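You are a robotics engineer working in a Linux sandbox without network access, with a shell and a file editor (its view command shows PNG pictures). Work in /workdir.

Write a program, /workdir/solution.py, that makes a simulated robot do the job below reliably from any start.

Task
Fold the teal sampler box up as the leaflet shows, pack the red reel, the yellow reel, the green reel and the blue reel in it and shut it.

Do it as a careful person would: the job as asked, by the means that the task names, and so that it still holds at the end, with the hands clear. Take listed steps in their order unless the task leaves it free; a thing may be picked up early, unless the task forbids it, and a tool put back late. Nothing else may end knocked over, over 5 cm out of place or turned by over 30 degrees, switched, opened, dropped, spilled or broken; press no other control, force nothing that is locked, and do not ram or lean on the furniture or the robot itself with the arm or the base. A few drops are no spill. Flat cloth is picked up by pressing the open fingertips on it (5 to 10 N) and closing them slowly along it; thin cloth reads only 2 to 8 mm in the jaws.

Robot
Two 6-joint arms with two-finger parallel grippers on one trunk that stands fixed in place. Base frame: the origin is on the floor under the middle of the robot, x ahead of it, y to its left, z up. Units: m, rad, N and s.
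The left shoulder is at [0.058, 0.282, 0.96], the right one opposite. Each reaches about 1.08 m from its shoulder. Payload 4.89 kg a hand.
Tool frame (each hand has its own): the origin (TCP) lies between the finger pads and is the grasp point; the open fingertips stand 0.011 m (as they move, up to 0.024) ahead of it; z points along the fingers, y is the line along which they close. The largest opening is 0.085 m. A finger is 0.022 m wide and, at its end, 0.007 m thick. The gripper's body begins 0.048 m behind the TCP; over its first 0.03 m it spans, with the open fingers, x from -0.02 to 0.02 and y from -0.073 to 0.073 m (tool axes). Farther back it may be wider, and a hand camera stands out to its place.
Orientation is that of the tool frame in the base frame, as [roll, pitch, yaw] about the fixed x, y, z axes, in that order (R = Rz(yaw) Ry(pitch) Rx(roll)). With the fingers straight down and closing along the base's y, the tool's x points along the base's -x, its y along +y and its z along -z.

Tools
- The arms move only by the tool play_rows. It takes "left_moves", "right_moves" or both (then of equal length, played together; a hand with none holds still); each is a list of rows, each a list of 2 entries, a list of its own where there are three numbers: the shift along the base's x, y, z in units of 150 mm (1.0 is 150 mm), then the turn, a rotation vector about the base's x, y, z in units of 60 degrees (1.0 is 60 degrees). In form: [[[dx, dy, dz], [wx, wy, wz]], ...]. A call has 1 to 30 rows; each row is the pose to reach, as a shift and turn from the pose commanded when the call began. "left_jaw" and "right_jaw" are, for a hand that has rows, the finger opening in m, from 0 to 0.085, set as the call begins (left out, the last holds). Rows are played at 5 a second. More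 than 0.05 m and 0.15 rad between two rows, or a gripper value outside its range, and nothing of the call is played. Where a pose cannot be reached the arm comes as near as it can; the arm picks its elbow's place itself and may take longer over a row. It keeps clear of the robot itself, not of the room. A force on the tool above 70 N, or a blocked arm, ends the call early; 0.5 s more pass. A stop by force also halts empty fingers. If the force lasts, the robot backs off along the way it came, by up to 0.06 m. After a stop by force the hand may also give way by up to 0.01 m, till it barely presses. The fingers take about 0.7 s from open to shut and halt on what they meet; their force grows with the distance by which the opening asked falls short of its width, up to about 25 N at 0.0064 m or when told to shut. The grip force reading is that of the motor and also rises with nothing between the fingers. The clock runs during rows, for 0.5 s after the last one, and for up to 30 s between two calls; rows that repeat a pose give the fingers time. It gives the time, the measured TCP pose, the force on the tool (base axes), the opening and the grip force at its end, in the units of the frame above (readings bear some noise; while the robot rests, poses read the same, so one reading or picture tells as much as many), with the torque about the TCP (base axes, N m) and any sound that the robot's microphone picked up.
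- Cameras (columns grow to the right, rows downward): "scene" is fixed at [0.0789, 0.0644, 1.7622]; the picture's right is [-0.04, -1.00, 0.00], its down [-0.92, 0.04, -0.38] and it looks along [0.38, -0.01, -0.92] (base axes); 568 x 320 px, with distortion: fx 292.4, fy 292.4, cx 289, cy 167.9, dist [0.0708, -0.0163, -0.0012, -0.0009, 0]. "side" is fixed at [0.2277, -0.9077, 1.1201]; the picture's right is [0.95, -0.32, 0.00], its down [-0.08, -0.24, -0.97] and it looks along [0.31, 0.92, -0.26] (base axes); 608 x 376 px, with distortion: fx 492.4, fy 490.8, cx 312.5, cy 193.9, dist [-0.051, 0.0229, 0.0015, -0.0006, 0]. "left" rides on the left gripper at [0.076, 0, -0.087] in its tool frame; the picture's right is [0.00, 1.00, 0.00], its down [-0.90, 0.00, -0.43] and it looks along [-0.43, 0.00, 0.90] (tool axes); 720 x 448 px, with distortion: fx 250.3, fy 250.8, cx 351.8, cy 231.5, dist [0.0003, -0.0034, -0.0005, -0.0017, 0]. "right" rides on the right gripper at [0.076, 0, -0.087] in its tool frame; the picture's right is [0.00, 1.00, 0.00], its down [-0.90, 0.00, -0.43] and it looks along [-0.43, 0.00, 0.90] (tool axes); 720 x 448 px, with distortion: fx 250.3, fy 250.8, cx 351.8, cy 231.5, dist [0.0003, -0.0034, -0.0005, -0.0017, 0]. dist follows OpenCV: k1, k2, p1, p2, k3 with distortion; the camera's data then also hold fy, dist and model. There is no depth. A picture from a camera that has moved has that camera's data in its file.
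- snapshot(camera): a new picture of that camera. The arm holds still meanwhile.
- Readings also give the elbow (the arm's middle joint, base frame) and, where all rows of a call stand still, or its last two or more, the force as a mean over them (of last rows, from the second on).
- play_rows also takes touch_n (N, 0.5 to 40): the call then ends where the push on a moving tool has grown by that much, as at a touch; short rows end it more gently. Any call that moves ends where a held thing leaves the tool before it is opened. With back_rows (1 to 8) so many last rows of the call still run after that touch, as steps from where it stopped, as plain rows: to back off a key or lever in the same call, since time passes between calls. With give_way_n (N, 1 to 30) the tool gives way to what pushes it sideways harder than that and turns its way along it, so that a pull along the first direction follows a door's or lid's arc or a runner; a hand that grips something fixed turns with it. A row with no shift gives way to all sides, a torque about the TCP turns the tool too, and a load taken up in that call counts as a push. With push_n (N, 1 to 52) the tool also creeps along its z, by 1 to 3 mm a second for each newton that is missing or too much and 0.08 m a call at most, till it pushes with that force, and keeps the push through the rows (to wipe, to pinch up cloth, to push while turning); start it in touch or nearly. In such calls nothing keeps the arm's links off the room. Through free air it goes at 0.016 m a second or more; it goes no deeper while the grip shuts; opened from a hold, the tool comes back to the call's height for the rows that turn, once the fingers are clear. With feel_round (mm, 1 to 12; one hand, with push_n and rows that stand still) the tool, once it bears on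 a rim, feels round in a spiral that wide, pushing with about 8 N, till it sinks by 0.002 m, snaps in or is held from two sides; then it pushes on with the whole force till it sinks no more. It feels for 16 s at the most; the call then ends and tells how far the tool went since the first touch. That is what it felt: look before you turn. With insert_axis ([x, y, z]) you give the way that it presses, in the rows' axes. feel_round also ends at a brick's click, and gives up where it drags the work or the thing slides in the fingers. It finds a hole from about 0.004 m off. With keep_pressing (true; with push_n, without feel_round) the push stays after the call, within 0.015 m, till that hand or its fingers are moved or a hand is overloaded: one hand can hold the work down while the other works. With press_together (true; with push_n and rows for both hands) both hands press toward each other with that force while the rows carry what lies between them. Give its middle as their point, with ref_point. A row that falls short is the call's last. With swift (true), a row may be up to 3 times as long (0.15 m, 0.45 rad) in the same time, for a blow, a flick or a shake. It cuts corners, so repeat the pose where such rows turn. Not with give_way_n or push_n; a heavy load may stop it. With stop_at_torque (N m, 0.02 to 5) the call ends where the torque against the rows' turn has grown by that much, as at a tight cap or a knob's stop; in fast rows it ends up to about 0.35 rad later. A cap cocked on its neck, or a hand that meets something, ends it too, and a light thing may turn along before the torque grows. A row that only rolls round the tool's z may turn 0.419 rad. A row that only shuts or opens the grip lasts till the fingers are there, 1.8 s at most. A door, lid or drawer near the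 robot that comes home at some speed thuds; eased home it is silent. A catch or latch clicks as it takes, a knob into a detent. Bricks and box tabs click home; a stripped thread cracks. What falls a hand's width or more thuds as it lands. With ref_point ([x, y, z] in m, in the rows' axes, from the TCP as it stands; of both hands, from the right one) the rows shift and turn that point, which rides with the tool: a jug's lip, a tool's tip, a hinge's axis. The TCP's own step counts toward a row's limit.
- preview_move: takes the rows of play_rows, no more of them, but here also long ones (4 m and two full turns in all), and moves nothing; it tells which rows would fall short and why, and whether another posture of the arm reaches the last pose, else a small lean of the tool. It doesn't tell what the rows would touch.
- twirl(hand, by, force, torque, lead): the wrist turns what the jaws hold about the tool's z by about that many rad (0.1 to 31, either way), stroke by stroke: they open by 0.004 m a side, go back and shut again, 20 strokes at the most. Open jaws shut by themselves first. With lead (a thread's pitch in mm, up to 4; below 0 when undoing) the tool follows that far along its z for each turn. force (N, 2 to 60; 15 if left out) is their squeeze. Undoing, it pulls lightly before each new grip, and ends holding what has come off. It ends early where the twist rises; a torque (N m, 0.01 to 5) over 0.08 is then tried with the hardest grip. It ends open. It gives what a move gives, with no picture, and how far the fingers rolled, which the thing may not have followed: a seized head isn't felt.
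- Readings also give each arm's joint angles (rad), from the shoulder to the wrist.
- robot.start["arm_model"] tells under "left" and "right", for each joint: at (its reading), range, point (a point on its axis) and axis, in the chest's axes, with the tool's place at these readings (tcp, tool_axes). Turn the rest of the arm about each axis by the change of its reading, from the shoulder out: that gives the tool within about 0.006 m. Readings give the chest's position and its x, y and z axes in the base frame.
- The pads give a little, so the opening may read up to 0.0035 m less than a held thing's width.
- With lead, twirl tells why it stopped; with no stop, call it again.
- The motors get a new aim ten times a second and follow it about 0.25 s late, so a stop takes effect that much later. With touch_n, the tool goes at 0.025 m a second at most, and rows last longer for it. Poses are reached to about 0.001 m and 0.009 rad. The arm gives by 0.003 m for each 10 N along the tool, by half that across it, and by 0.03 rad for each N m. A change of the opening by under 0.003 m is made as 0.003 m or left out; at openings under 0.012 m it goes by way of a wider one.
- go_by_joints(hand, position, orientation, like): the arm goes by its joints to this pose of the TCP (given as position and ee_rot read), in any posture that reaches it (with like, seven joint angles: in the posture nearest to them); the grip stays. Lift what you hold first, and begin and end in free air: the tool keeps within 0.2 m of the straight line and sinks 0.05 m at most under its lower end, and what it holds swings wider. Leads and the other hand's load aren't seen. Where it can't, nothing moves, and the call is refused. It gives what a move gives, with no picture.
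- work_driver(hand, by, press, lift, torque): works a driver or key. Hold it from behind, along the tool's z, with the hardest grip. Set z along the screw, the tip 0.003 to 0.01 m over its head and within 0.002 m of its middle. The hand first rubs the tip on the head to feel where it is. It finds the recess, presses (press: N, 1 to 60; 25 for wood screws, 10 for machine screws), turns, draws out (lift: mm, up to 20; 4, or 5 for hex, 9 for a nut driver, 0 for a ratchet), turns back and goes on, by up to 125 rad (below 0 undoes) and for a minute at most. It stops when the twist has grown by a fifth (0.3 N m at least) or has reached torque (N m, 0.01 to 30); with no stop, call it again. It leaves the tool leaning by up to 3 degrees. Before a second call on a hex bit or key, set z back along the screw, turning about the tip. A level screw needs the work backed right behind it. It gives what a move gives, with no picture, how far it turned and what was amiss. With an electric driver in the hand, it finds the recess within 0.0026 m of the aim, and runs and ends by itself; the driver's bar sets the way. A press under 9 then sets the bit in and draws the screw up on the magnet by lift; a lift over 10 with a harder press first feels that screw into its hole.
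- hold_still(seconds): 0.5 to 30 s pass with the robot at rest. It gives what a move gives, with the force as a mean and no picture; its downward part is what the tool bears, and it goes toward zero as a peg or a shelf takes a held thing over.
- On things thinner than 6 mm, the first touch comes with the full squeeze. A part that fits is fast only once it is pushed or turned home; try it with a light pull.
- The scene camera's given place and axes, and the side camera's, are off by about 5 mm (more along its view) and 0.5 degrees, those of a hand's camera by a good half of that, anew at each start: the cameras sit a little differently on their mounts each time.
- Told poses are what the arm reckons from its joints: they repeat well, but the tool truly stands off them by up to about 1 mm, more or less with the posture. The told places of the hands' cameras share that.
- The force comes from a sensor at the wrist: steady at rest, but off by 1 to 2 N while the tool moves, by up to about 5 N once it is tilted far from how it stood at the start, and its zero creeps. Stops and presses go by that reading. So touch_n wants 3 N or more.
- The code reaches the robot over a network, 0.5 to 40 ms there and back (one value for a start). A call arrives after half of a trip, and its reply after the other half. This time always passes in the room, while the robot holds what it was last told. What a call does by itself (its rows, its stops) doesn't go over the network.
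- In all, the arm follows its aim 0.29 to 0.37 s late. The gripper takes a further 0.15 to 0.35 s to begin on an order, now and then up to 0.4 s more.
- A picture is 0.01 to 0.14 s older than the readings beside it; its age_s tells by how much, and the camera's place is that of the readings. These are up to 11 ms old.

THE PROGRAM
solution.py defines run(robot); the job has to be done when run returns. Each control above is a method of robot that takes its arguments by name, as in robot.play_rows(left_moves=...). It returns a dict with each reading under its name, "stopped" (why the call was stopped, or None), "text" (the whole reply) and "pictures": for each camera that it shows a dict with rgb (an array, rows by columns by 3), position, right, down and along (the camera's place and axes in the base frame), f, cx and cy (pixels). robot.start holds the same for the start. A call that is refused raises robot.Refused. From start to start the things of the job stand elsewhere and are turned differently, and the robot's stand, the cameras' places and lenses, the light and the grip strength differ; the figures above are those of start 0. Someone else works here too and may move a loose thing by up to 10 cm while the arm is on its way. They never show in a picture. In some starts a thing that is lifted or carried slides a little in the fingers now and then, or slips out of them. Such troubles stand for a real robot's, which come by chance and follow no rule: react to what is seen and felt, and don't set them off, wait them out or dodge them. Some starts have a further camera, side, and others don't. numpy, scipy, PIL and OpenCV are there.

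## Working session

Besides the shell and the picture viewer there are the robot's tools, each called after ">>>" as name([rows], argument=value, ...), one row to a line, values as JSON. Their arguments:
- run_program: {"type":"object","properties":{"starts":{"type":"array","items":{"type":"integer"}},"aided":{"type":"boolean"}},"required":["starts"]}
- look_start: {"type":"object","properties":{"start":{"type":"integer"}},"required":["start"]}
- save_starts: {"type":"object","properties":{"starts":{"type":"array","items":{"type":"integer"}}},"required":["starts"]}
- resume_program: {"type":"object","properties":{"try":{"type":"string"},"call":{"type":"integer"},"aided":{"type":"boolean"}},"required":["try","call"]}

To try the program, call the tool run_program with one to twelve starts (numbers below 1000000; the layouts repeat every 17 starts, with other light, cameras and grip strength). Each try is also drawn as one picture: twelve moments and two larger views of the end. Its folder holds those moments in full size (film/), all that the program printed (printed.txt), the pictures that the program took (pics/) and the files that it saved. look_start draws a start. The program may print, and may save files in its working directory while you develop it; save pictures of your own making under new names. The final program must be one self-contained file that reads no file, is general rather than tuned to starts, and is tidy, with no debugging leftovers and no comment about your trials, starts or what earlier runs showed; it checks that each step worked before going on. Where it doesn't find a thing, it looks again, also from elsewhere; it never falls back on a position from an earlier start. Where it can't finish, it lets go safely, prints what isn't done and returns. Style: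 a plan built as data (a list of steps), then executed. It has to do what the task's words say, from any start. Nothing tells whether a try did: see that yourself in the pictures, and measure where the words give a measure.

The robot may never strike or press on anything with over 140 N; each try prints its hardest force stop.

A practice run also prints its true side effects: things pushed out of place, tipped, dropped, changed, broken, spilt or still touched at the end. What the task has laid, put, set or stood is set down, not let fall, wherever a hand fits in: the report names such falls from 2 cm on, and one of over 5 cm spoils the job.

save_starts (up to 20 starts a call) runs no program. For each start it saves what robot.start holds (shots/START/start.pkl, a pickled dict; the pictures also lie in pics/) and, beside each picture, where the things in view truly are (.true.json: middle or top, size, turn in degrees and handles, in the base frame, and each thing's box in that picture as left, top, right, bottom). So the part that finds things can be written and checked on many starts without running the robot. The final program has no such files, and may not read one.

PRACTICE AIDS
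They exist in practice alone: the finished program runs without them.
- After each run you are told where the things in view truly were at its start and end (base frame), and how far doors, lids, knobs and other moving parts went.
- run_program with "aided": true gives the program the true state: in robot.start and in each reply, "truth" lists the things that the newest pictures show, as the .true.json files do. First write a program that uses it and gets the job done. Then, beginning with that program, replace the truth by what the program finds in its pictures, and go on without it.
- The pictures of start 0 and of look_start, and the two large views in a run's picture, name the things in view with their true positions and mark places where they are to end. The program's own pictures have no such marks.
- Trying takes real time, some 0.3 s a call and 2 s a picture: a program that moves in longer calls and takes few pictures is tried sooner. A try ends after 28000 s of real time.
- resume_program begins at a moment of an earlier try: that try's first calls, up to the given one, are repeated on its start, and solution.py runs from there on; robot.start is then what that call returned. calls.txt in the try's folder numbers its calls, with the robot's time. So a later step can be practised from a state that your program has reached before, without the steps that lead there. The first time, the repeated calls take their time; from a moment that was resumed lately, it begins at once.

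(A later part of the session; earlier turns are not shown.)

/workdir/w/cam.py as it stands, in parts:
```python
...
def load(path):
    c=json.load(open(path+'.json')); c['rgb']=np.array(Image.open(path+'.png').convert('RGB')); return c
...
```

View /workdir/w/a.png

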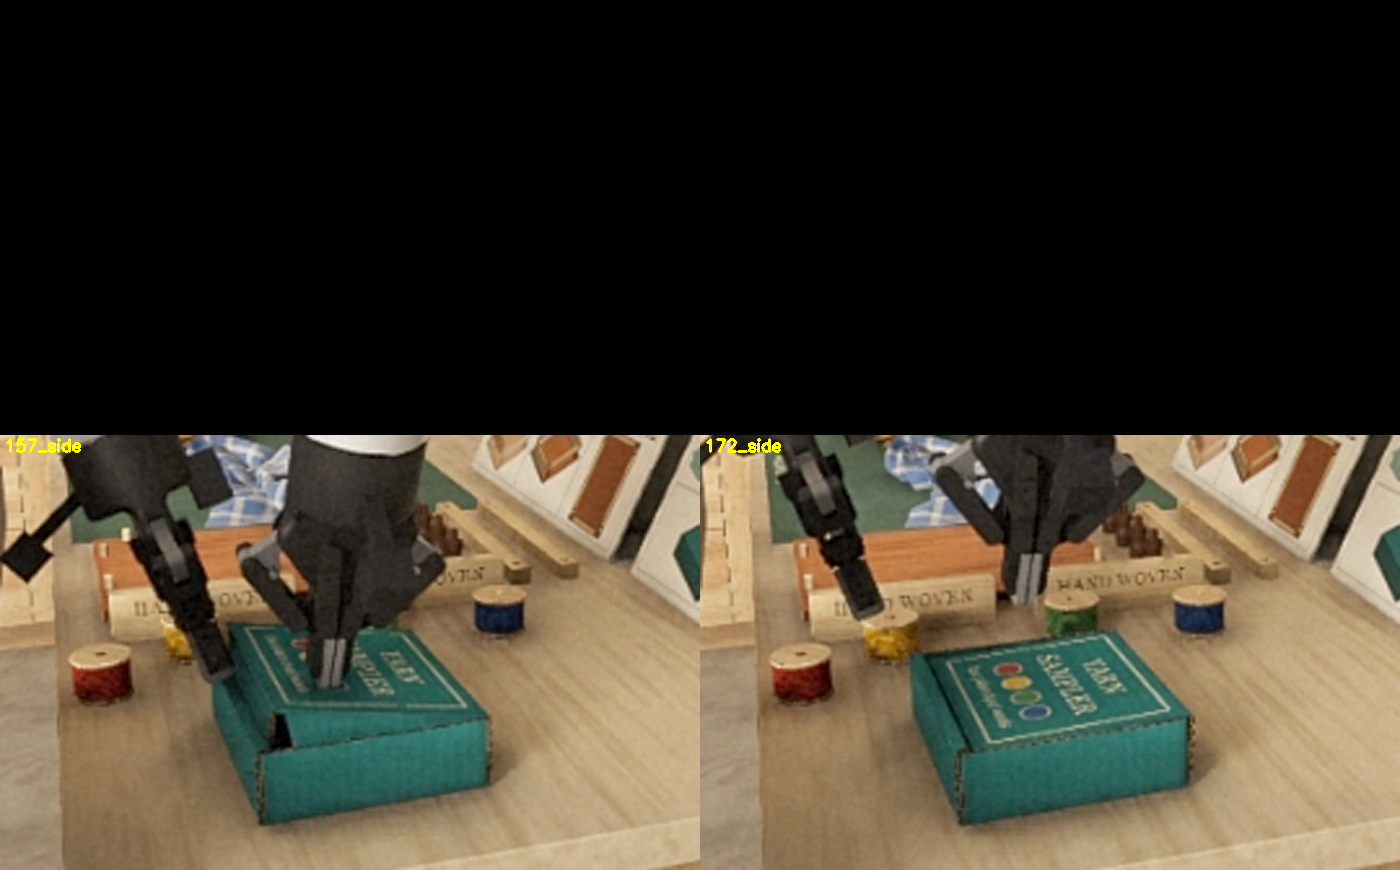

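>>> resume_program(try="026_start0", call=124, aided=true)

```text
start 0: the program ran to its end; ended at 318 s after 17 calls; force stops 0; side effects: none; picture: runs/027_start0/film.png
truly, at the start (base frame, m): teal sampler box middle [0.426, -0.114, 0.746], turned -88.0 degrees; red reel middle [0.243, -0.002, 0.761], turned 136.0 degrees; teal sampler box inside top [0.428, -0.114, 0.748], turned -88.0 degrees; yellow reel middle [0.314, 0.057, 0.761], turned -95.0 degrees; green reel middle [0.459, 0.056, 0.761], turned -83.0 degrees; blue reel middle [0.562, 0.034, 0.761], turned -47.0 degrees; show tray leaflet middle [0.803, 0.375, 0.884], turned -90.0 degrees; side rail middle [0.668, 0.26, 0.753], turned -90.0 degrees; side rail middle [0.62, 0.26, 0.753], turned -90.0 degrees; corner post middle [0.57, 0.285, 0.768], turned -90.0 degrees; corner post middle [0.57, 0.235, 0.768], turned -90.0 degrees; corner post middle [0.57, 0.335, 0.768], turned -90.0 degrees; light switch rocker middle [0.886, -0.25, 1.143], turned to 7.0 degrees (shut -7.0, open 7.0); corner post middle [0.57, 0.185, 0.768], turned -90.0 degrees; teal sampler box right lid wing middle [0.615, -0.203, 0.746], turned to 0.0 degrees (shut 90.0, open 0.0); end board middle [0.515, 0.11, 0.765], turned 0.0 degrees
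truly, at the end (base frame, m): teal sampler box middle [0.39, -0.145, 0.746], turned -88.0 degrees; red reel middle [0.243, -0.002, 0.761], turned 136.0 degrees; teal sampler box inside top [0.392, -0.145, 0.748], turned -88.0 degrees; yellow reel middle [0.314, 0.057, 0.761], turned -95.0 degrees; green reel middle [0.459, 0.056, 0.761], turned -83.0 degrees; blue reel middle [0.562, 0.034, 0.761], turned -47.0 degrees; teal sampler box wall top middle [0.322, -0.147, 0.792], turned to 80.6 degrees (shut 90.0, open 0.0); teal sampler box lid middle [0.397, -0.145, 0.788], turned to 95.4 degrees (shut 90.0, open 0.0); teal sampler box front wall middle [0.319, -0.148, 0.769], turned to 89.4 degrees (shut 90.0, open 0.0); teal sampler box inner wall middle [0.326, -0.147, 0.77], turned to 98.4 degrees (shut 90.0, open 0.0); teal sampler box right lid wing middle [0.398, -0.222, 0.771], turned to 90.0 degrees (shut 90.0, open 0.0); teal sampler box lid flap middle [0.33, -0.147, 0.767], turned to 84.2 degrees (shut 90.0, open 0.0); teal sampler box right side middle [0.393, -0.227, 0.769], turned to 89.7 degrees (shut 90.0, open 0.0); teal sampler box right back ear middle [0.461, -0.199, 0.769], turned to 89.4 degrees (shut 90.0, open 0.0); teal sampler box left side middle [0.388, -0.064, 0.769], turned to 89.8 degrees (shut 90.0, open 0.0); teal sampler box left lid wing middle [0.393, -0.069, 0.771], turned to 94.5 degrees (shut 90.0, open 0.0)
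truly, parts that move: light switch rocker turns from -7 (shut) to 7 (open) degrees: 7 at the start, 7 to 7 on the way, 7 at the end; teal sampler box right lid wing turns from 90 (shut) to 0 (open) degrees: 0 at the start, 0 to 170.7 on the way, 90 at the end; teal sampler box lid flap turns from 90 (shut) to 0 (open) degrees: 47.9 at the start, 47.8 to 154 on the way, 84.2 at the end; teal sampler box lid turns from 90 (shut) to 0 (open) degrees: 0.1 at the start, -0.5 to 95.4 on the way, 95.4 at the end; teal sampler box back wall turns from 90 (shut) to 0 (open) degrees: -0.1 at the start, -0.1 to 90.2 on the way, 87.4 at the end; teal sampler box left back ear turns from 90 (shut) to 0 (open) degrees: 85.8 at the start, 85.8 to 89.5 on the way, 86.1 at the end; teal sampler box left lid wing turns from 90 (shut) to 0 (open) degrees: 81.9 at the start, 81.9 to 171 on the way, 94.5 at the end; teal sampler box right back ear turns from 90 (shut) to 0 (open) degrees: 85.4 at the start, 85.4 to 89.7 on the way, 89.4 at the end
1 snap side bw=90.2 fw=89.4 iw=98.4 l=80.2 lf=96.1 lfe=89.6 llw=95 rbe=89.7 rlw=90 rs=89.7 wt=80.6 box [0.39, -0.145, 0.746] -88 t0
2 push r [ 34.7 -20.   59.4] F[-0.3  0.   2.7] l=84.6 lf=94.1
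3 off r [ 34.7 -19.8  65.7] F[-0.7 -0.1  0.7] bw=87.4 l=83.6 lf=92.5
4 push r [ 34.9 -19.7  56.1] F[-0.5 -0.9  2.2] l=89.9 lf=88.9
5 off r [ 34.7 -20.7  66. ] F[-0.3 -0.6  0.6] bw=86.4 l=84.7 lf=91.2
6 push r [ 34.8 -20.3  52.7] F[ 0.1 -0.7  2.5] bw=87.1 l=91.7 lf=87.7
7 off r [ 34.7 -20.   65.4] F[ 0.  -0.1  0.5] 
8 push r [ 34.8 -20.1  49.4] F[-0.3 -0.5  1.2] l=93.5 lf=86.2
9 off r [ 34.8 -20.   65.7] F[ 0.2 -0.2 -0.6] 
10 push r [ 34.6 -20.1  47.8] F[-0.7 -0.6  1.9] l=94.6 lf=85
11 off r [ 34.9 -20.   65.3] F[-0.1 -0.3  0.4] 
12 push r [ 34.6 -19.9  46.3] F[-0.6 -1.9  4.5] l=95.4 lf=84.2
13 off r [ 34.9 -20.   65.6] F[-0.3 -0.3  0.1] 
time_s: 283.1
left_position: [0.2806, -0.0917, 0.8571]
left_ee_rot: [-2.868, 0.31, -3.063]
left_contact_force: [0.2, -1.4, -0.8]
left_moment: [0.13, -0.08, 0.01]
left_opening: 0.0
left_grip_force: 20.1
left_joint angles: [0.976, 0.332, 0.0, 2.199, 2.925, 1.693, 0.986]
left_elbow: [0.1321, 0.3009, 1.3621]
right_position: [0.3736, -0.1865, 0.8141]
right_ee_rot: [3.053, 0.267, -1.545]
right_contact_force: [-1.9, 0.5, 4.5]
right_moment: [-0.16, -0.15, -0.01]
right_opening: 0.0
right_grip_force: 20.5
right_joint angles: [0.105, 0.096, 0.0, 2.473, 2.499, 1.299, -1.513]
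right_elbow: [0.1, -0.409, 1.3832]
right joints allow a turn about the tool's z of: [4.538, -1.396]
chest position: [-0.0001, -0.0001, 0.96]
chest axes: [[1.0, 0.0, 0.0], [0.0, 1.0, 0.0], [0.0, 0.0, 1.0]]
{'wt': 80.6, 'lfe': 89.6, 'l': 95.4, 'fw': 89.4, 'iw': 98.4, 'rlw': 90.0, 'lf': 84.2, 'rs': 89.7, 'rbe': 89.4, 'ls': 89.8, 'llw': 94.5}
{'wt': 80.6, 'lfe': 89.6, 'l': 95.4, 'fw': 89.4, 'iw': 98.4, 'rlw': 90.0, 'lf': 84.2, 'rs': 89.7, 'rbe': 89.4, 'ls': 89.8, 'llw': 94.5}
{'wt': 80.6, 'lfe': 89.6, 'l': 95.4, 'fw': 89.4, 'iw': 98.4, 'rlw': 90.0, 'lf': 84.2, 'rs': 89.7, 'rbe': 89.4, 'ls': 89.8, 'llw': 94.5}
```

```bash
cd /workdir
cat > w/lay.py <<'EOF'
import json,glob,numpy as np,cv2
from PIL import Image
def truth(n):
    T={}
    for f in glob.glob(f'/workdir/shots/{n}/pics/*.true.json'):
        for t in json.load(open(f))['things']:
            T[(t['name'],tuple(t.get('centre',t.get('top'))))]=t
    return list(T.values())
half=[(0,-165),(28,-165),(28,-168),(60,-168),(60,-165),(75.5,-165),(78.5,-123),(82,-116.8),(82,-71),(84,-71),(84,-126),(114,-126),(124.5,-107),(124.5,-68.5),(126.5,-68.5),(126.5,68.5),(124.5,68.5),(124.5,101),(114,120),(84,120),(84,71),(81.5,71),(81.5,116.8),(77,117),(77,121),(89,126),(100,136),(113,162),(113,230),(77,241),(77,250),(71,250),(60,286),(0,286)]
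OUT=np.array(half+[(-u,v) for u,v in half[::-1]],float)
if __name__=='__main__':
    tiles=[]
    for n in range(17):
        T=truth(n); im=np.full((400,330,3),255,np.uint8)
        px=lambda p:np.round(np.stack([(0.3-np.asarray(p)[...,1])*450,(0.98-np.asarray(p)[...,0])*450],-1)).astype(np.int32)
        def rect(c,s,yaw):
            a=np.radians(yaw); R=np.array([[np.cos(a),-np.sin(a)],[np.sin(a),np.cos(a)]]); return np.array(c[:2])+np.array([[1,1],[1,-1],[-1,-1],[-1,1]])*np.array(s[:2])/2@R.T
        lf=[t for t in T if t['name']=='sampler box leaflet']; 
        d=np.array(lf[0]['centre'][:2])-[0.808,-0.083] if lf else np.array([t for t in T if t['name']=='show tray leaflet'][0]['centre'][:2])-[0.803,0.375]
        cv2.fillPoly(im,[px(np.array([[.205,-.31],[.89,-.31],[.89,1],[.205,1]])+d)],(235,220,190))
        cv2.fillPoly(im,[px(np.array([[0,-1],[.17,-1],[.17,1],[0,1]]))],(60,60,60))
        for t in T:
            nm=t['name']
            if nm=='teal sampler box':
                a=np.radians(t['yaw']); R=np.array([[np.cos(a),-np.sin(a)],[np.sin(a),np.cos(a)]]); cv2.fillPoly(im,[px(np.array(t['centre'][:2])+OUT/1000@R.T)],(0,130,120)); b=t
            elif 'reel' in nm: cv2.circle(im,tuple(map(int,px(np.array(t['centre'][:2])))),10,dict(r=(220,0,0),y=(220,200,0),g=(0,160,0),b=(0,0,220))[nm[0]],-1)
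            elif 'size' in t and 'centre' in t and 'teal' not in nm: cv2.polylines(im,[px(rect(t['centre'],t['size'],t['yaw']))],1,(90,60,20),1)
        cv2.putText(im,'%d  %d'%(n,b['yaw']),(5,20),0,0.7,(0,0,0),2); im[:,-1]=0; tiles.append(im); print(n,d.round(3),b['centre'],b['yaw'],sorted({t['name'] for t in T if 'teal' not in t['name'] and 'reel' not in t['name']}) if n<2 else '')
    tiles.append(tiles[0]*0)
    Image.fromarray(np.vstack([np.hstack(tiles[i:i+6]) for i in (0,6,12)])).save('/workdir/w/a.png')
EOF
python3 w/lay.py
```

```text
0 [0. 0.] [0.426, -0.114, 0.746] -88.0 ['corner post', 'end board', 'light switch rocker', 'show tray leaflet', 'side rail']Traceback (most recent call last):
  File "/workdir/w/lay.py", line 19, in <module>
    d=np.array(lf[0]['centre'][:2])-[0.808,-0.083] if lf else np.array([t for t in T if t['name']=='show tray leaflet'][0]['centre'][:2])-[0.803,0.375]
                                                                       ~~~~~~~~~~~~~~~~~~~~~~~~~~~~~~~~~~~~~~~~~~~~~~~~^^^
IndexError: list index out of range
```

View /workdir/w/a.png

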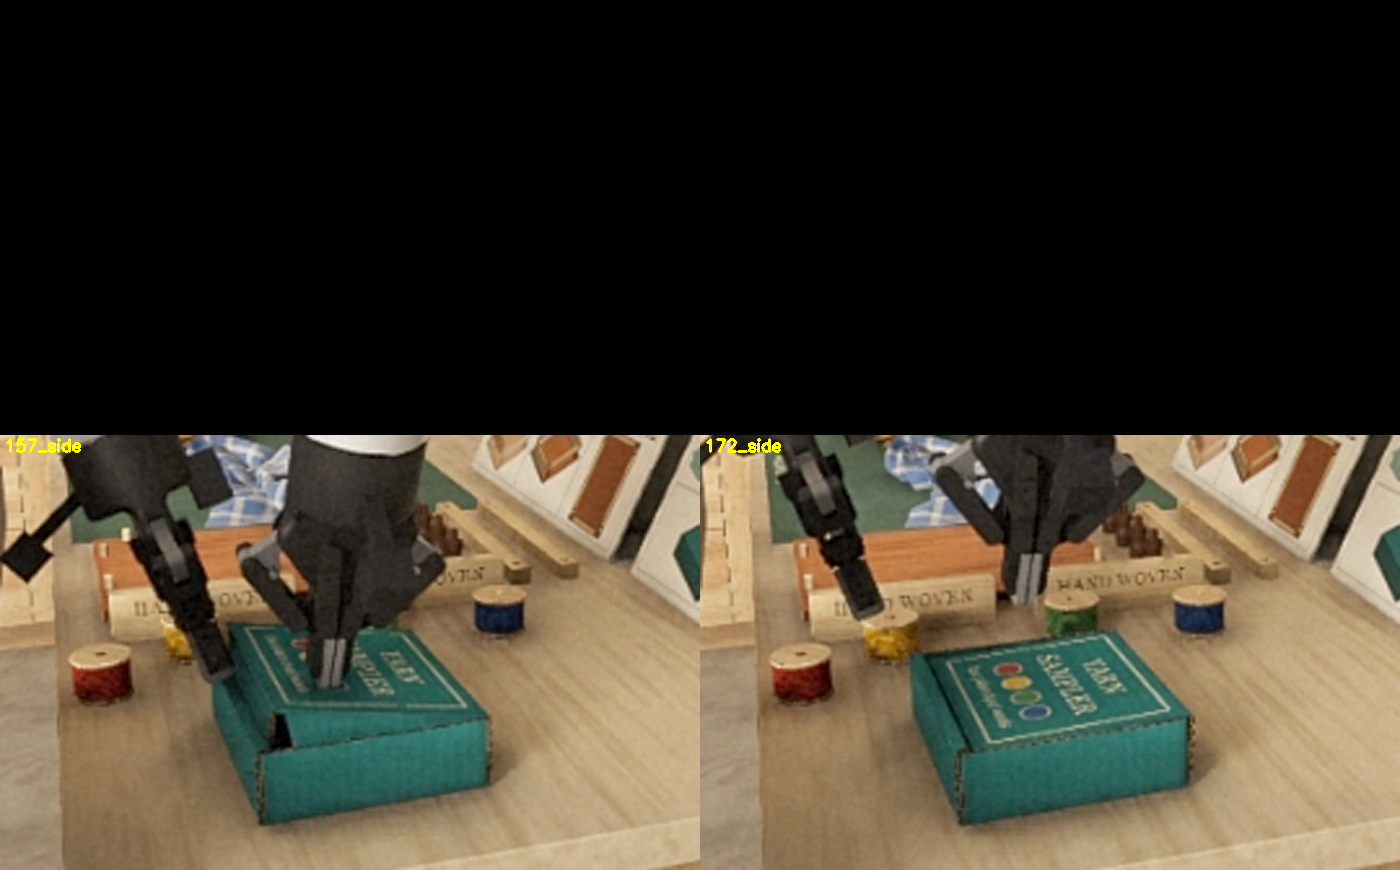

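```bash
cd /workdir; python3 - <<'EOF'
s=open('w/lay.py').read()
a=s.index("        d=np.array(lf[0]"); b=s.index("\n",a)
s=s[:a]+"        d=np.array(max([t['centre'][:2] for t in T if t['name']=='end board']))-[0.515,0.11]\n        if lf: d=np.array(lf[0]['centre'][:2])-[0.808,-0.083]\n        elif d[0]<-0.05: d[0]+=0.185\n        cv2.polylines(im,[px(rect(np.array([0.808,-0.083])+d,[.17,.42],0))],1,(0,0,0),2)"+s[b:]
open('w/lay.py','w').write(s)
EOF
python3 w/lay.py
```

```text
0 [0. 0.] [0.426, -0.114, 0.746] -88.0 ['corner post', 'end board', 'light switch rocker', 'show tray leaflet', 'side rail']
1 [0.15 0.15] [0.546, -0.007, 0.746] -96.0 ['corner post', 'end board', 'show tray', 'side rail']
2 [-0.035  0.1  ] [0.567, -0.058, 0.746] -103.0 Traceback (most recent call last):
  File "/workdir/w/lay.py", line 19, in <module>
    d=np.array(max([t['centre'][:2] for t in T if t['name']=='end board']))-[0.515,0.11]
               ~~~^^^^^^^^^^^^^^^^^^^^^^^^^^^^^^^^^^^^^^^^^^^^^^^^^^^^^^^^
ValueError: max() iterable argument is empty
```

```bash
cd /workdir; python3 - <<'EOF'
import sys; sys.path.insert(0,'w')
from lay import *
for n in range(17):
    T=truth(n)
    print(n,[(t['name'][:9],t['centre'][:2]) for t in T if t['name'] in('sampler box leaflet','side rail','show tray','end board')][:4],[t['centre'][0] for t in T if t['name']=='corner post'][:1])
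EOF
```

```text
0 [('side rail', [0.668, 0.26]), ('side rail', [0.62, 0.26]), ('end board', [0.515, 0.11])] [0.57]
1 [('show tray', [0.541, 0.41]), ('side rail', [0.77, 0.41]), ('end board', [0.665, 0.26]), ('side rail', [0.818, 0.41])] [0.72]
2 [('end board', [0.48, 0.21])] []
3 [('sampler b', [0.793, 0.078]), ('side rail', [0.62, 0.41]), ('side rail', [0.668, 0.41])] [0.57]
4 [('end board', [0.515, 0.11]), ('side rail', [0.62, 0.26])] [0.57]
5 [('side rail', [0.668, 0.36]), ('side rail', [0.62, 0.36])] [0.57]
6 [('side rail', [0.72, 0.31]), ('end board', [0.615, 0.16]), ('show tray', [0.491, 0.31]), ('side rail', [0.768, 0.31])] [0.67]
7 [('side rail', [0.62, 0.26]), ('side rail', [0.668, 0.26]), ('end board', [0.515, 0.11])] [0.57]
8 [('side rail', [0.62, 0.31]), ('side rail', [0.668, 0.31]), ('end board', [0.515, 0.16])] [0.57]
9 [('show tray', [0.541, 0.41])] [0.72]
10 [('end board', [0.665, 0.26]), ('show tray', [0.541, 0.41]), ('end board', [0.48, 0.26]), ('side rail', [0.77, 0.41])] [0.72]
11 [('side rail', [0.67, 0.31]), ('side rail', [0.718, 0.31]), ('end board', [0.565, 0.16])] [0.62]
12 [('end board', [0.515, 0.16]), ('side rail', [0.62, 0.31]), ('side rail', [0.668, 0.31])] [0.57]
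13 [('end board', [0.565, 0.16]), ('side rail', [0.67, 0.31]), ('show tray', [0.441, 0.31]), ('side rail', [0.718, 0.31])] [0.62]
14 [] [0.57]
15 [('end board', [0.615, 0.11]), ('end board', [0.43, 0.11]), ('show tray', [0.491, 0.26])] [0.67]
16 [('side rail', [0.67, 0.31]), ('side rail', [0.718, 0.31])] [0.62]
```

```bash
cd /workdir; python3 - <<'EOF'
s=open('w/lay.py').read()
a=s.index("        d=np.array(max("); b=s.index("        cv2.polylines(im,[px(rect(np.array([0.808")
s=s[:a]+"        d=np.array(D[n])/100\n"+s[b:]
s=s.replace("if __name__","D=[(0,0),(15,15),(15,10),(0,15),(0,0),(0,10),(10,5),(0,0),(0,5),(15,15),(15,15),(5,5),(0,5),(5,5),(0,5),(10,0),(5,5)]\nif __name__")
open('w/lay.py','w').write(s)
EOF
python3 w/lay.py | cut -c1-60
```

```text
0 [0. 0.] [0.426, -0.114, 0.746] -88.0 ['corner post', 'end 
1 [0.15 0.15] [0.546, -0.007, 0.746] -96.0 ['corner post', '
2 [0.15 0.1 ] [0.567, -0.058, 0.746] -103.0 
3 [0.   0.15] [0.421, 0.0, 0.746] -90.0 
4 [0. 0.] [0.381, -0.18, 0.746] -101.0 
5 [0.  0.1] [0.406, -0.078, 0.746] -97.0 
6 [0.1  0.05] [0.453, -0.126, 0.746] -99.0 
7 [0. 0.] [0.526, -0.167, 0.746] 70.0 
8 [0.   0.05] [0.368, -0.108, 0.746] -86.0 
9 [0.15 0.15] [0.548, -0.012, 0.746] -120.0 
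10 [0.15 0.15] [0.535, -0.027, 0.746] -97.0 
11 [0.05 0.05] [0.457, -0.102, 0.746] -87.0 
12 [0.   0.05] [0.344, -0.108, 0.746] -102.0 
13 [0.05 0.05] [0.446, -0.078, 0.746] -107.0 
14 [0.   0.05] [0.426, -0.18, 0.746] -106.0 
15 [0.1 0. ] [0.543, -0.143, 0.746] -120.0 
16 [0.05 0.05] [0.47, -0.077, 0.746] -83.0 
```

View /workdir/w/a.png

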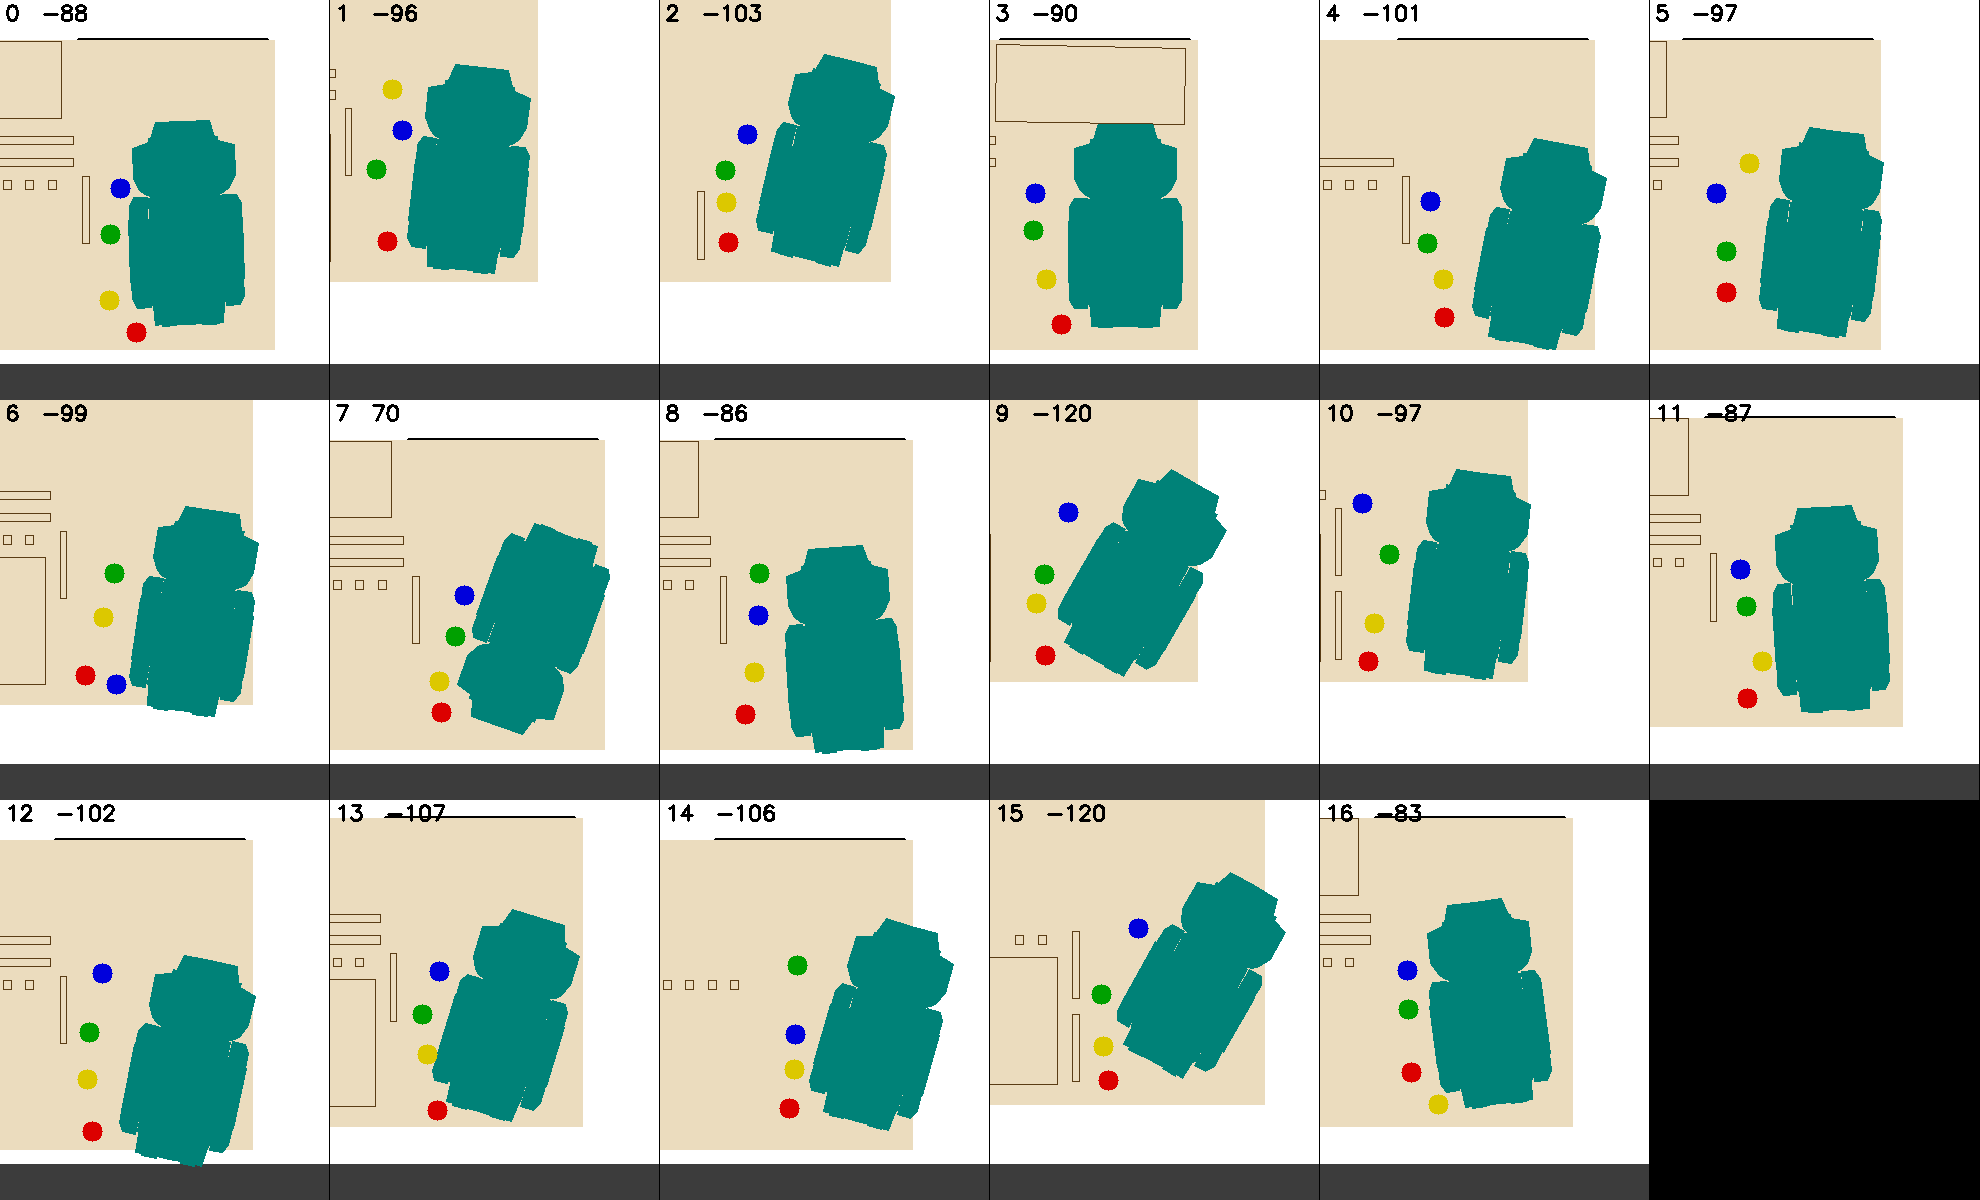

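```bash
mkdir -p /workdir/src; cd /workdir; cat > src/a_model.py <<'EOF'
"""Fold the teal sampler box, pack the four reels in it and shut it.

Lengths are in mm and angles in degrees, except where they go to the robot.
The box has its own axes: u across it toward the robot's right, v toward the
lid and w up from the table, with the origin under the middle of its floor.
"""
import cv2
import numpy as np
from scipy import ndimage
from scipy.optimize import least_squares
from scipy.spatial.transform import Rotation

HANDS = ("left", "right")
SIGN = {"left": -1, "right": 1}
OTHER = {"left": "right", "right": "left"}
COLOURS = ("red", "yellow", "green", "blue")
UP = np.array([0.0, 0.0, 1.0])


class Failed(Exception):
    """A step could not be done."""


def unit(vector):
    return np.asarray(vector, float) / np.linalg.norm(vector)


def cos_sin(degrees):
    return np.cos(np.radians(degrees)), np.sin(np.radians(degrees))


def at_height(points, height):
    points = np.asarray(points, float)
    return np.concatenate([points, np.full(points.shape[:-1] + (1,), height)], -1)


# ---------------------------------------------------------------- the things

CARD = 3.0
WALL = 45.3
REEL_RADIUS, REEL_HEIGHT = 22.0, 32.0


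class Panel:
    """A panel of the flat blank: its crease, the way out from it, and its cut edges."""

    def __init__(self, parent, crease, out, length, *cuts):
        self.parent, self.length = parent, length
        self.crease, self.out = np.array(crease, float), np.array(out, float)
        self.cuts = [np.array(cut, float) for cut in cuts]
        self.outline = np.concatenate(self.cuts)


def make_panels():
    def both_ends(*cut):
        return cut, [(-u, v) for u, v in cut[::-1]]

    def all_round(*cut):
        return list(cut) + both_ends(*cut)[1]

    panels = {
        "floor": Panel(None, (0, 0), (0, 1), 0, [(81.5, -71.5)], [(81.5, 71.5)], [(-81.5, 71.5)], [(-81.5, -71.5)]),
        "front wall": Panel("floor", (0, -71.5), (0, -1), WALL, *both_ends((82, -71.5), (82, -116.8))),
        "wall top": Panel("front wall", (0, -116.8), (0, -1), 6.2, *both_ends((79, -116.8), (79, -123))),
        "inner wall": Panel("wall top", (0, -123), (0, -1), 42, all_round(
            (78.5, -123), (75.5, -165), (60, -165), (60, -168), (28, -168), (28, -165))),
        "back wall": Panel("floor", (0, 71.5), (0, 1), WALL, *both_ends((81.5, 71.5), (81.5, 116.8))),
        "lid": Panel("back wall", (0, 116.8), (0, 1), 133.2, [(77, 116.8)], [(77, 250)], [(-77, 250)], [(-77, 116.8)]),
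        "flap": Panel("lid", (0, 250), (0, 1), 36, all_round((71, 250), (60, 286))),
    }
    for hand, s in SIGN.items():
        def mirrored(*cut):
            return [(s * u, v) for u, v in cut]

        side = hand + " side"
        panels[side] = Panel("floor", (s * 81.5, 0), (s, 0), 45, mirrored((81.5, -68.5)),
                             mirrored((126.5, -68.5), (126.5, 68.5)), mirrored((81.5, 68.5)))
        panels[hand + " front ear"] = Panel(side, (s * 104, -68.5), (0, -1), 57, mirrored(
            (124.5, -68.5), (124.5, -107), (114, -126), (84, -126)), mirrored((84, -68.5)))
        panels[hand + " back ear"] = Panel(side, (s * 104, 68.5), (0, 1), 51, mirrored(
            (124.5, 68.5), (124.5, 101), (114, 120), (84, 120)), mirrored((84, 68.5)))
        panels[hand + " wing"] = Panel("lid", (s * 77, 196), (s, 0), 36, mirrored(
            (77, 121), (89, 126), (100, 136), (113, 162), (113, 230), (77, 241)))
    return panels


PANELS = make_panels()


class Box:
    """Where the box lies and how far each of its creases is folded."""

    def __init__(self, x, y, heading, table):
        self.pose = np.array([x, y, heading], float)
        self.table = table
        self.facing = 1 if cos_sin(heading)[0] > 0 else -1
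        self.angles = dict.fromkeys(PANELS, 0.0)

    def axes(self, pose=None):
        c, s = cos_sin((self.pose if pose is None else pose)[2])
        return np.array([[self.facing * s, -self.facing * c, 0], [c, s, 0], [0, 0, 1]])

    def to_base(self, points, pose=None):
        x, y, _ = self.pose if pose is None else pose
        return np.asarray(points, float) @ self.axes(pose) + (x, y, self.table)

    def from_base(self, points):
        return (np.asarray(points, float) - (*self.pose[:2], self.table)) @ self.axes().T

    def folded(self, name, points, angles=None):
        """Where points of a panel, given as on the flat blank, are once it is folded."""
        angles = {**self.angles, **(angles or {})}
        while PANELS[name].parent:
            panel = PANELS[name]
            if angles[name]:
                pivot = at_height(panel.crease, CARD / 2)
                axis = np.cross(at_height(panel.out, 0), UP)
                turn = Rotation.from_rotvec(axis * np.radians(angles[name])).as_matrix()
                points = (points - pivot) @ turn.T + pivot
            name = panel.parent
        return points


# -------------------------------------------------------------------- seeing

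class View:
    """A picture with its camera. A mount is the camera's shift and turn from its told place."""

    def __init__(self, camera, picture, mounts):
        self.camera, self.mounts = camera, mounts
        self.place = 1000 * np.array(picture["position"], float)
        self.axes = np.array([picture[k] for k in ("right", "down", "along")], float)
        self.focal = np.array([picture["f"], picture.get("fy", picture["f"])])
        self.centre = np.array([picture["cx"], picture["cy"]])
        self.dist = (list(picture.get("dist", ())) + [0] * 5)[:5]
        self.rgb = cv2.GaussianBlur(np.asarray(picture["rgb"], np.float32), (0, 0), 0.6)

    def project(self, points, mount=None):
        mount = self.mounts.get(self.camera, np.zeros(6)) if mount is None else mount
        turn = Rotation.from_rotvec(np.radians(mount[3:])).as_matrix()
        local = ((np.asarray(points) - self.place) @ self.axes.T - mount[:3]) @ turn
        depth = np.maximum(local[..., 2], 1.0)
        x, y = np.clip(local[..., 0] / depth, -2, 2), np.clip(local[..., 1] / depth, -2, 2)
        k1, k2, p1, p2, k3 = self.dist
        r2 = np.minimum(x * x + y * y, 3.5)
        scale = 1 + r2 * (k1 + r2 * (k2 + r2 * k3))
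        bent = np.stack([x * scale + 2 * p1 * x * y + p2 * (r2 + 2 * x * x),
                         y * scale + 2 * p2 * x * y + p1 * (r2 + 2 * y * y)], -1)
        return bent * self.focal + self.centre

    def at_pixels(self, pixels):
        """The colours at a two-dimensional array of pixels; black outside the picture."""
        return cv2.remap(self.rgb, pixels.astype(np.float32), None, cv2.INTER_LINEAR)

    def at_points(self, points):
        return self.at_pixels(self.project(points))


def tealness(rgb):
    """From 0 to 1: how much a colour is that of the card's face."""
    r, g, b = np.moveaxis(rgb, -1, 0)
    lead = (np.minimum(g, 1.25 * b) - r) / (np.maximum(g, b) + 8)
    return np.clip((lead - 0.1) / 0.25, 0, 1) * (b < 1.45 * g)


def grid(low, high, step):
    """Points that cover a rectangle, indexed by x and then y."""
    xs, ys = (np.arange(a, b, step) for a, b in zip(low, high))
    return np.stack(np.meshgrid(xs, ys, indexing="ij"), -1).astype(float)


def search_blank(views, heights):
    """The best match of the flat blank's shape with the teal in the views: (score, box)."""
    step, reach = 6, 44
    cells = grid((0, -800), (1200, 800), step)
    middle = np.array([0, 59, 0])
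    shapes = []
    for heading in range(0, 360, 4):
        axes = Box(0, 0, heading, 0).axes()
        shape = np.zeros((2 * reach + 1,) * 2, np.uint8)
        for panel in PANELS.values():
            corners = ((at_height(panel.outline, 0) - middle) @ axes)[:, 1::-1] / step + reach
            cv2.fillPoly(shape, [np.round(corners * 16).astype(np.int32)], 1, shift=4)
        rim = cv2.dilate(shape, np.ones((9, 9), np.uint8)) - shape
        shapes.append((heading, axes, (shape.astype(np.float32) - rim) / np.float32(shape.sum())))
    best = (-1, None)
    for height in heights:
        seen = [tealness(view.at_points(at_height(cells, height + CARD))) for view in views]
        teal = ((np.max(seen, 0) + np.mean(seen, 0)) / 2).astype(np.float32)
        for heading, axes, shape in shapes:
            _, score, _, (j, i) = cv2.minMaxLoc(cv2.matchTemplate(teal, shape, cv2.TM_CCORR))
            if score > best[0]:
                best = (score, Box(*(cells[i + reach, j + reach] - (middle @ axes)[:2]), heading, height))
    return best
EOF
cat > w/t1.py <<'EOF'
import sys,pickle,time; sys.path[:0]=['w','src']
from a_model import *; from lay import truth
for n in range(17):
    s=pickle.load(open(f'shots/{n}/start.pkl','rb')); t=time.time()
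    sc,b=search_blank([View('scene',s['pictures']['scene'],{})],[745])
    T=[x for x in truth(n) if x['name']=='teal sampler box'][0]
    print(n,'%.2f'%sc,(b.pose-[T['centre'][0]*1000,T['centre'][1]*1000,(T['yaw']+90)%360]).round(),'%.2fs'%(time.time()-t),list(s['pictures']),s['pictures']['scene'].get('model'),s['pictures']['right']['rgb'].shape,s['pictures']['right']['f'],s['left_position'],s['right_position'])
EOF
python3 w/t1.py
```

```text
0 0.91 [-5. -6.  2.] 0.17s ['scene', 'right', 'left', 'side'] radial (448, 720, 3) 250.3 [0.6804, 0.2751, 0.981] [0.7116, -0.3593, 0.997]
1 0.91 [13.  9.  2.] 0.15s ['scene', 'right', 'left', 'side'] radial (448, 720, 3) 250.3 [0.6464, 0.4478, 1.0154] [0.5527, -0.0933, 1.0691]
2 0.82 [-13.   2.   1.] 0.19s ['scene', 'right', 'left', 'side'] radial (448, 720, 3) 250.3 [0.5027, 0.2475, 1.0574] [0.6713, -0.1425, 0.9919]
3 0.91 [ 0. -2.  0.] 0.20s ['scene', 'right', 'left', 'side'] radial (448, 720, 3) 250.3 [0.625, 0.4101, 1.0298] [0.6405, -0.0663, 1.0021]
4 0.93 [ 5. -8. -1.] 0.18s ['scene', 'right', 'left', 'side'] radial (448, 720, 3) 250.3 [0.542, 0.1422, 1.0562] [0.5871, -0.3574, 1.0286]
5 0.84 [-8.  6. -1.] 0.14s ['scene', 'right', 'left', 'side'] radial (448, 720, 3) 250.3 [0.6527, 0.4259, 1.027] [0.5498, -0.1079, 1.0615]
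6 0.91 [-1. -6.  1.] 0.16s ['scene', 'right', 'left', 'side'] radial (448, 720, 3) 250.3 [0.6148, 0.3014, 0.9848] [0.6691, -0.3256, 1.0155]
7 0.89 [-3. -5.  0.] 0.16s ['scene', 'right', 'left', 'side'] radial (448, 720, 3) 250.3 [0.599, 0.2027, 1.05] [0.619, -0.2793, 1.0777]
8 0.92 [ 5. -6.  0.] 0.16s ['scene', 'right', 'left', 'side'] radial (448, 720, 3) 250.3 [0.6027, 0.2832, 1.01] [0.519, -0.2116, 1.0491]
9 0.89 [ 2.  5. -2.] 0.18s ['scene', 'right', 'left', 'side'] radial (448, 720, 3) 250.3 [0.5596, 0.4281, 1.0133] [0.6174, -0.1746, 0.9866]
10 0.88 [ 1. -3. -1.] 0.15s ['scene', 'right', 'left', 'side'] radial (448, 720, 3) 250.3 [0.6048, 0.3356, 1.0193] [0.5536, -0.0914, 1.0609]
11 0.91 [ 6. -6.  1.] 0.12s ['scene', 'right', 'left', 'side'] radial (448, 720, 3) 250.3 [0.6357, 0.3001, 0.992] [0.7052, -0.2871, 0.9797]
12 0.91 [0. 4. 0.] 0.14s ['scene', 'right', 'left', 'side'] radial (448, 720, 3) 250.3 [0.6113, 0.2084, 1.0058] [0.6527, -0.282, 1.0052]
13 0.92 [-5. -4.  1.] 0.14s ['scene', 'right', 'left', 'side'] radial (448, 720, 3) 250.3 [0.5566, 0.2441, 1.0051] [0.6647, -0.27, 1.0342]
14 0.89 [-9.  2.  0.] 0.15s ['scene', 'right', 'left', 'side'] radial (448, 720, 3) 250.3 [0.5234, 0.1999, 1.0613] [0.5351, -0.339, 0.9844]
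15 0.82 [ 7.  4. -2.] 0.16s ['scene', 'right', 'left', 'side'] radial (448, 720, 3) 250.3 [0.5337, 0.1687, 0.9805] [0.5215, -0.2045, 0.9891]
16 0.90 [-6. 19.  1.] 0.18s ['scene', 'right', 'left', 'side'] radial (448, 720, 3) 250.3 [0.6833, 0.3859, 0.9972] [0.603, -0.2475, 0.9819]
```

```bash
cd /workdir; cat > src/c_arms.py <<'EOF'


# -------------------------------------------------------------------- moving

def tip_ahead(opening):
    """How far the fingertips stand ahead of the TCP; they swing on links."""
    link = 57.15
    return 24 - link + np.sqrt(link ** 2 - (opening / 2 - 5.3) ** 2)


def tool_turn(camera_way, lean):
    """Fingers down, the camera toward camera_way, the wrist leaning toward lean by its length."""
    x = unit(camera_way)
    upright = Rotation.from_matrix(np.stack([x, np.cross(-UP, x), -UP], 1))
    return Rotation.from_rotvec(np.cross(UP, np.radians(lean))) * upright


class Arms:
    """Plays paths of the fingertips. A pose is (tip in the base frame, rotation)."""

    def __init__(self, robot):
        self.robot, self.reading = robot, robot.start
        self.jaw = {hand: min(self.opening(hand), 85) for hand in HANDS}
        self.aim = {hand: self.tcp(hand) for hand in HANDS}
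        self.clicks = 0

    def tcp(self, hand):
        return (1000 * np.array(self.reading[hand + "_position"]),
                Rotation.from_euler("xyz", self.reading[hand + "_ee_rot"]))

    def pose(self, hand):
        place, turn = self.tcp(hand)
        return place + turn.apply(UP * tip_ahead(self.jaw[hand])), turn

    def opening(self, hand):
        return 1000 * self.reading[hand + "_opening"]

    def force(self, hand):
        return np.array(self.reading.get(hand + "_mean force", self.reading[hand + "_contact_force"]))

    def note(self, reply):
        self.reading = reply
        self.clicks += sum(line.count("click") for line in reply["text"].splitlines() if line.startswith("heard"))

    def wait(self, seconds):
        self.note(self.robot.hold_still(seconds=seconds))

    def rows(self, paths, step):
        """TCP poses along the paths, a row apart, the hands passing their waypoints together."""
        ahead = {hand: UP * tip_ahead(self.jaw[hand]) for hand in paths}
        now = {hand: (self.aim[hand][0] + self.aim[hand][1].apply(ahead[hand]), self.aim[hand][1]) for hand in paths}
        rows = {hand: [] for hand in paths}
        for index in range(max(map(len, paths.values()))):
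            goal = {hand: path[min(index, len(path) - 1)] for hand, path in paths.items()}
            shift = {hand: goal[hand][0] - now[hand][0] for hand in paths}
            turn = {hand: (goal[hand][1] * now[hand][1].inv()).as_rotvec() for hand in paths}
            count = 1 + int(max(max(np.linalg.norm(shift[hand]) / step, np.linalg.norm(turn[hand]) / 0.14)
                                for hand in paths))
            for hand in paths:
                for share in np.arange(1, count + 1) / count:
                    rotation = Rotation.from_rotvec(turn[hand] * share) * now[hand][1]
                    rows[hand].append((now[hand][0] + shift[hand] * share - rotation.apply(ahead[hand]), rotation))
            now = goal
        return rows

    def move(self, paths, step=40, rest=0, jaws=None, **options):
        """Follow the paths at step mm a row. Gives the reason if the robot stopped early."""
        for hand, opening in (jaws or {}).items():
            self.jaw[hand] = opening
            options[hand + "_jaw"] = opening / 1000
        rows = {hand: way + way[-1:] * rest for hand, way in self.rows(paths, step).items()}
        while any(rows.values()):
            for hand, way in rows.items():
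                origin, facing = self.aim[hand]
                options[hand + "_moves"] = [
                    [((place - origin) / 150).tolist(), ((turn * facing.inv()).as_rotvec() * 3 / np.pi).tolist()]
                    for place, turn in way[:30]]
            self.note(self.robot.play_rows(**options))
            if self.reading["stopped"]:
                self.aim = {hand: self.tcp(hand) for hand in HANDS}
                return self.reading["stopped"]
            for hand, way in rows.items():
                self.aim[hand], rows[hand] = way[:30][-1], way[30:]
        return None
EOF
cat > w/e20.py <<'EOF'
def run(robot):
    A=Arms(robot)
    sc,b=search_blank([View('scene',robot.start['pictures']['scene'],{})],[745])
    mid=b.to_base((0,59,0))
    A.move({h:[(mid+(20,-SIGN[h]*120,240),tool_turn((-1,0,0),(0,0,0)))] for h in HANDS},jaws=dict.fromkeys(HANDS,0),rest=1)
    for h in HANDS: robot.snapshot(camera=h)
    A.move({h:[(mid+(-20,-SIGN[h]*85,215),tool_turn((0,-SIGN[h],0),(0,0,0)))] for h in HANDS},rest=1)
    for h in HANDS: r=robot.snapshot(camera=h)
    print([(A.tcp(h)[0]-A.aim[h][0]).round(1) for h in HANDS],r['time_s'],r['pictures'][h].keys())
    import json; json.dump(r['truth'],open('truth.json','w'))
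EOF
cat src/a_model.py src/c_arms.py w/e20.py > solution.py
```

```text
(no output)
```

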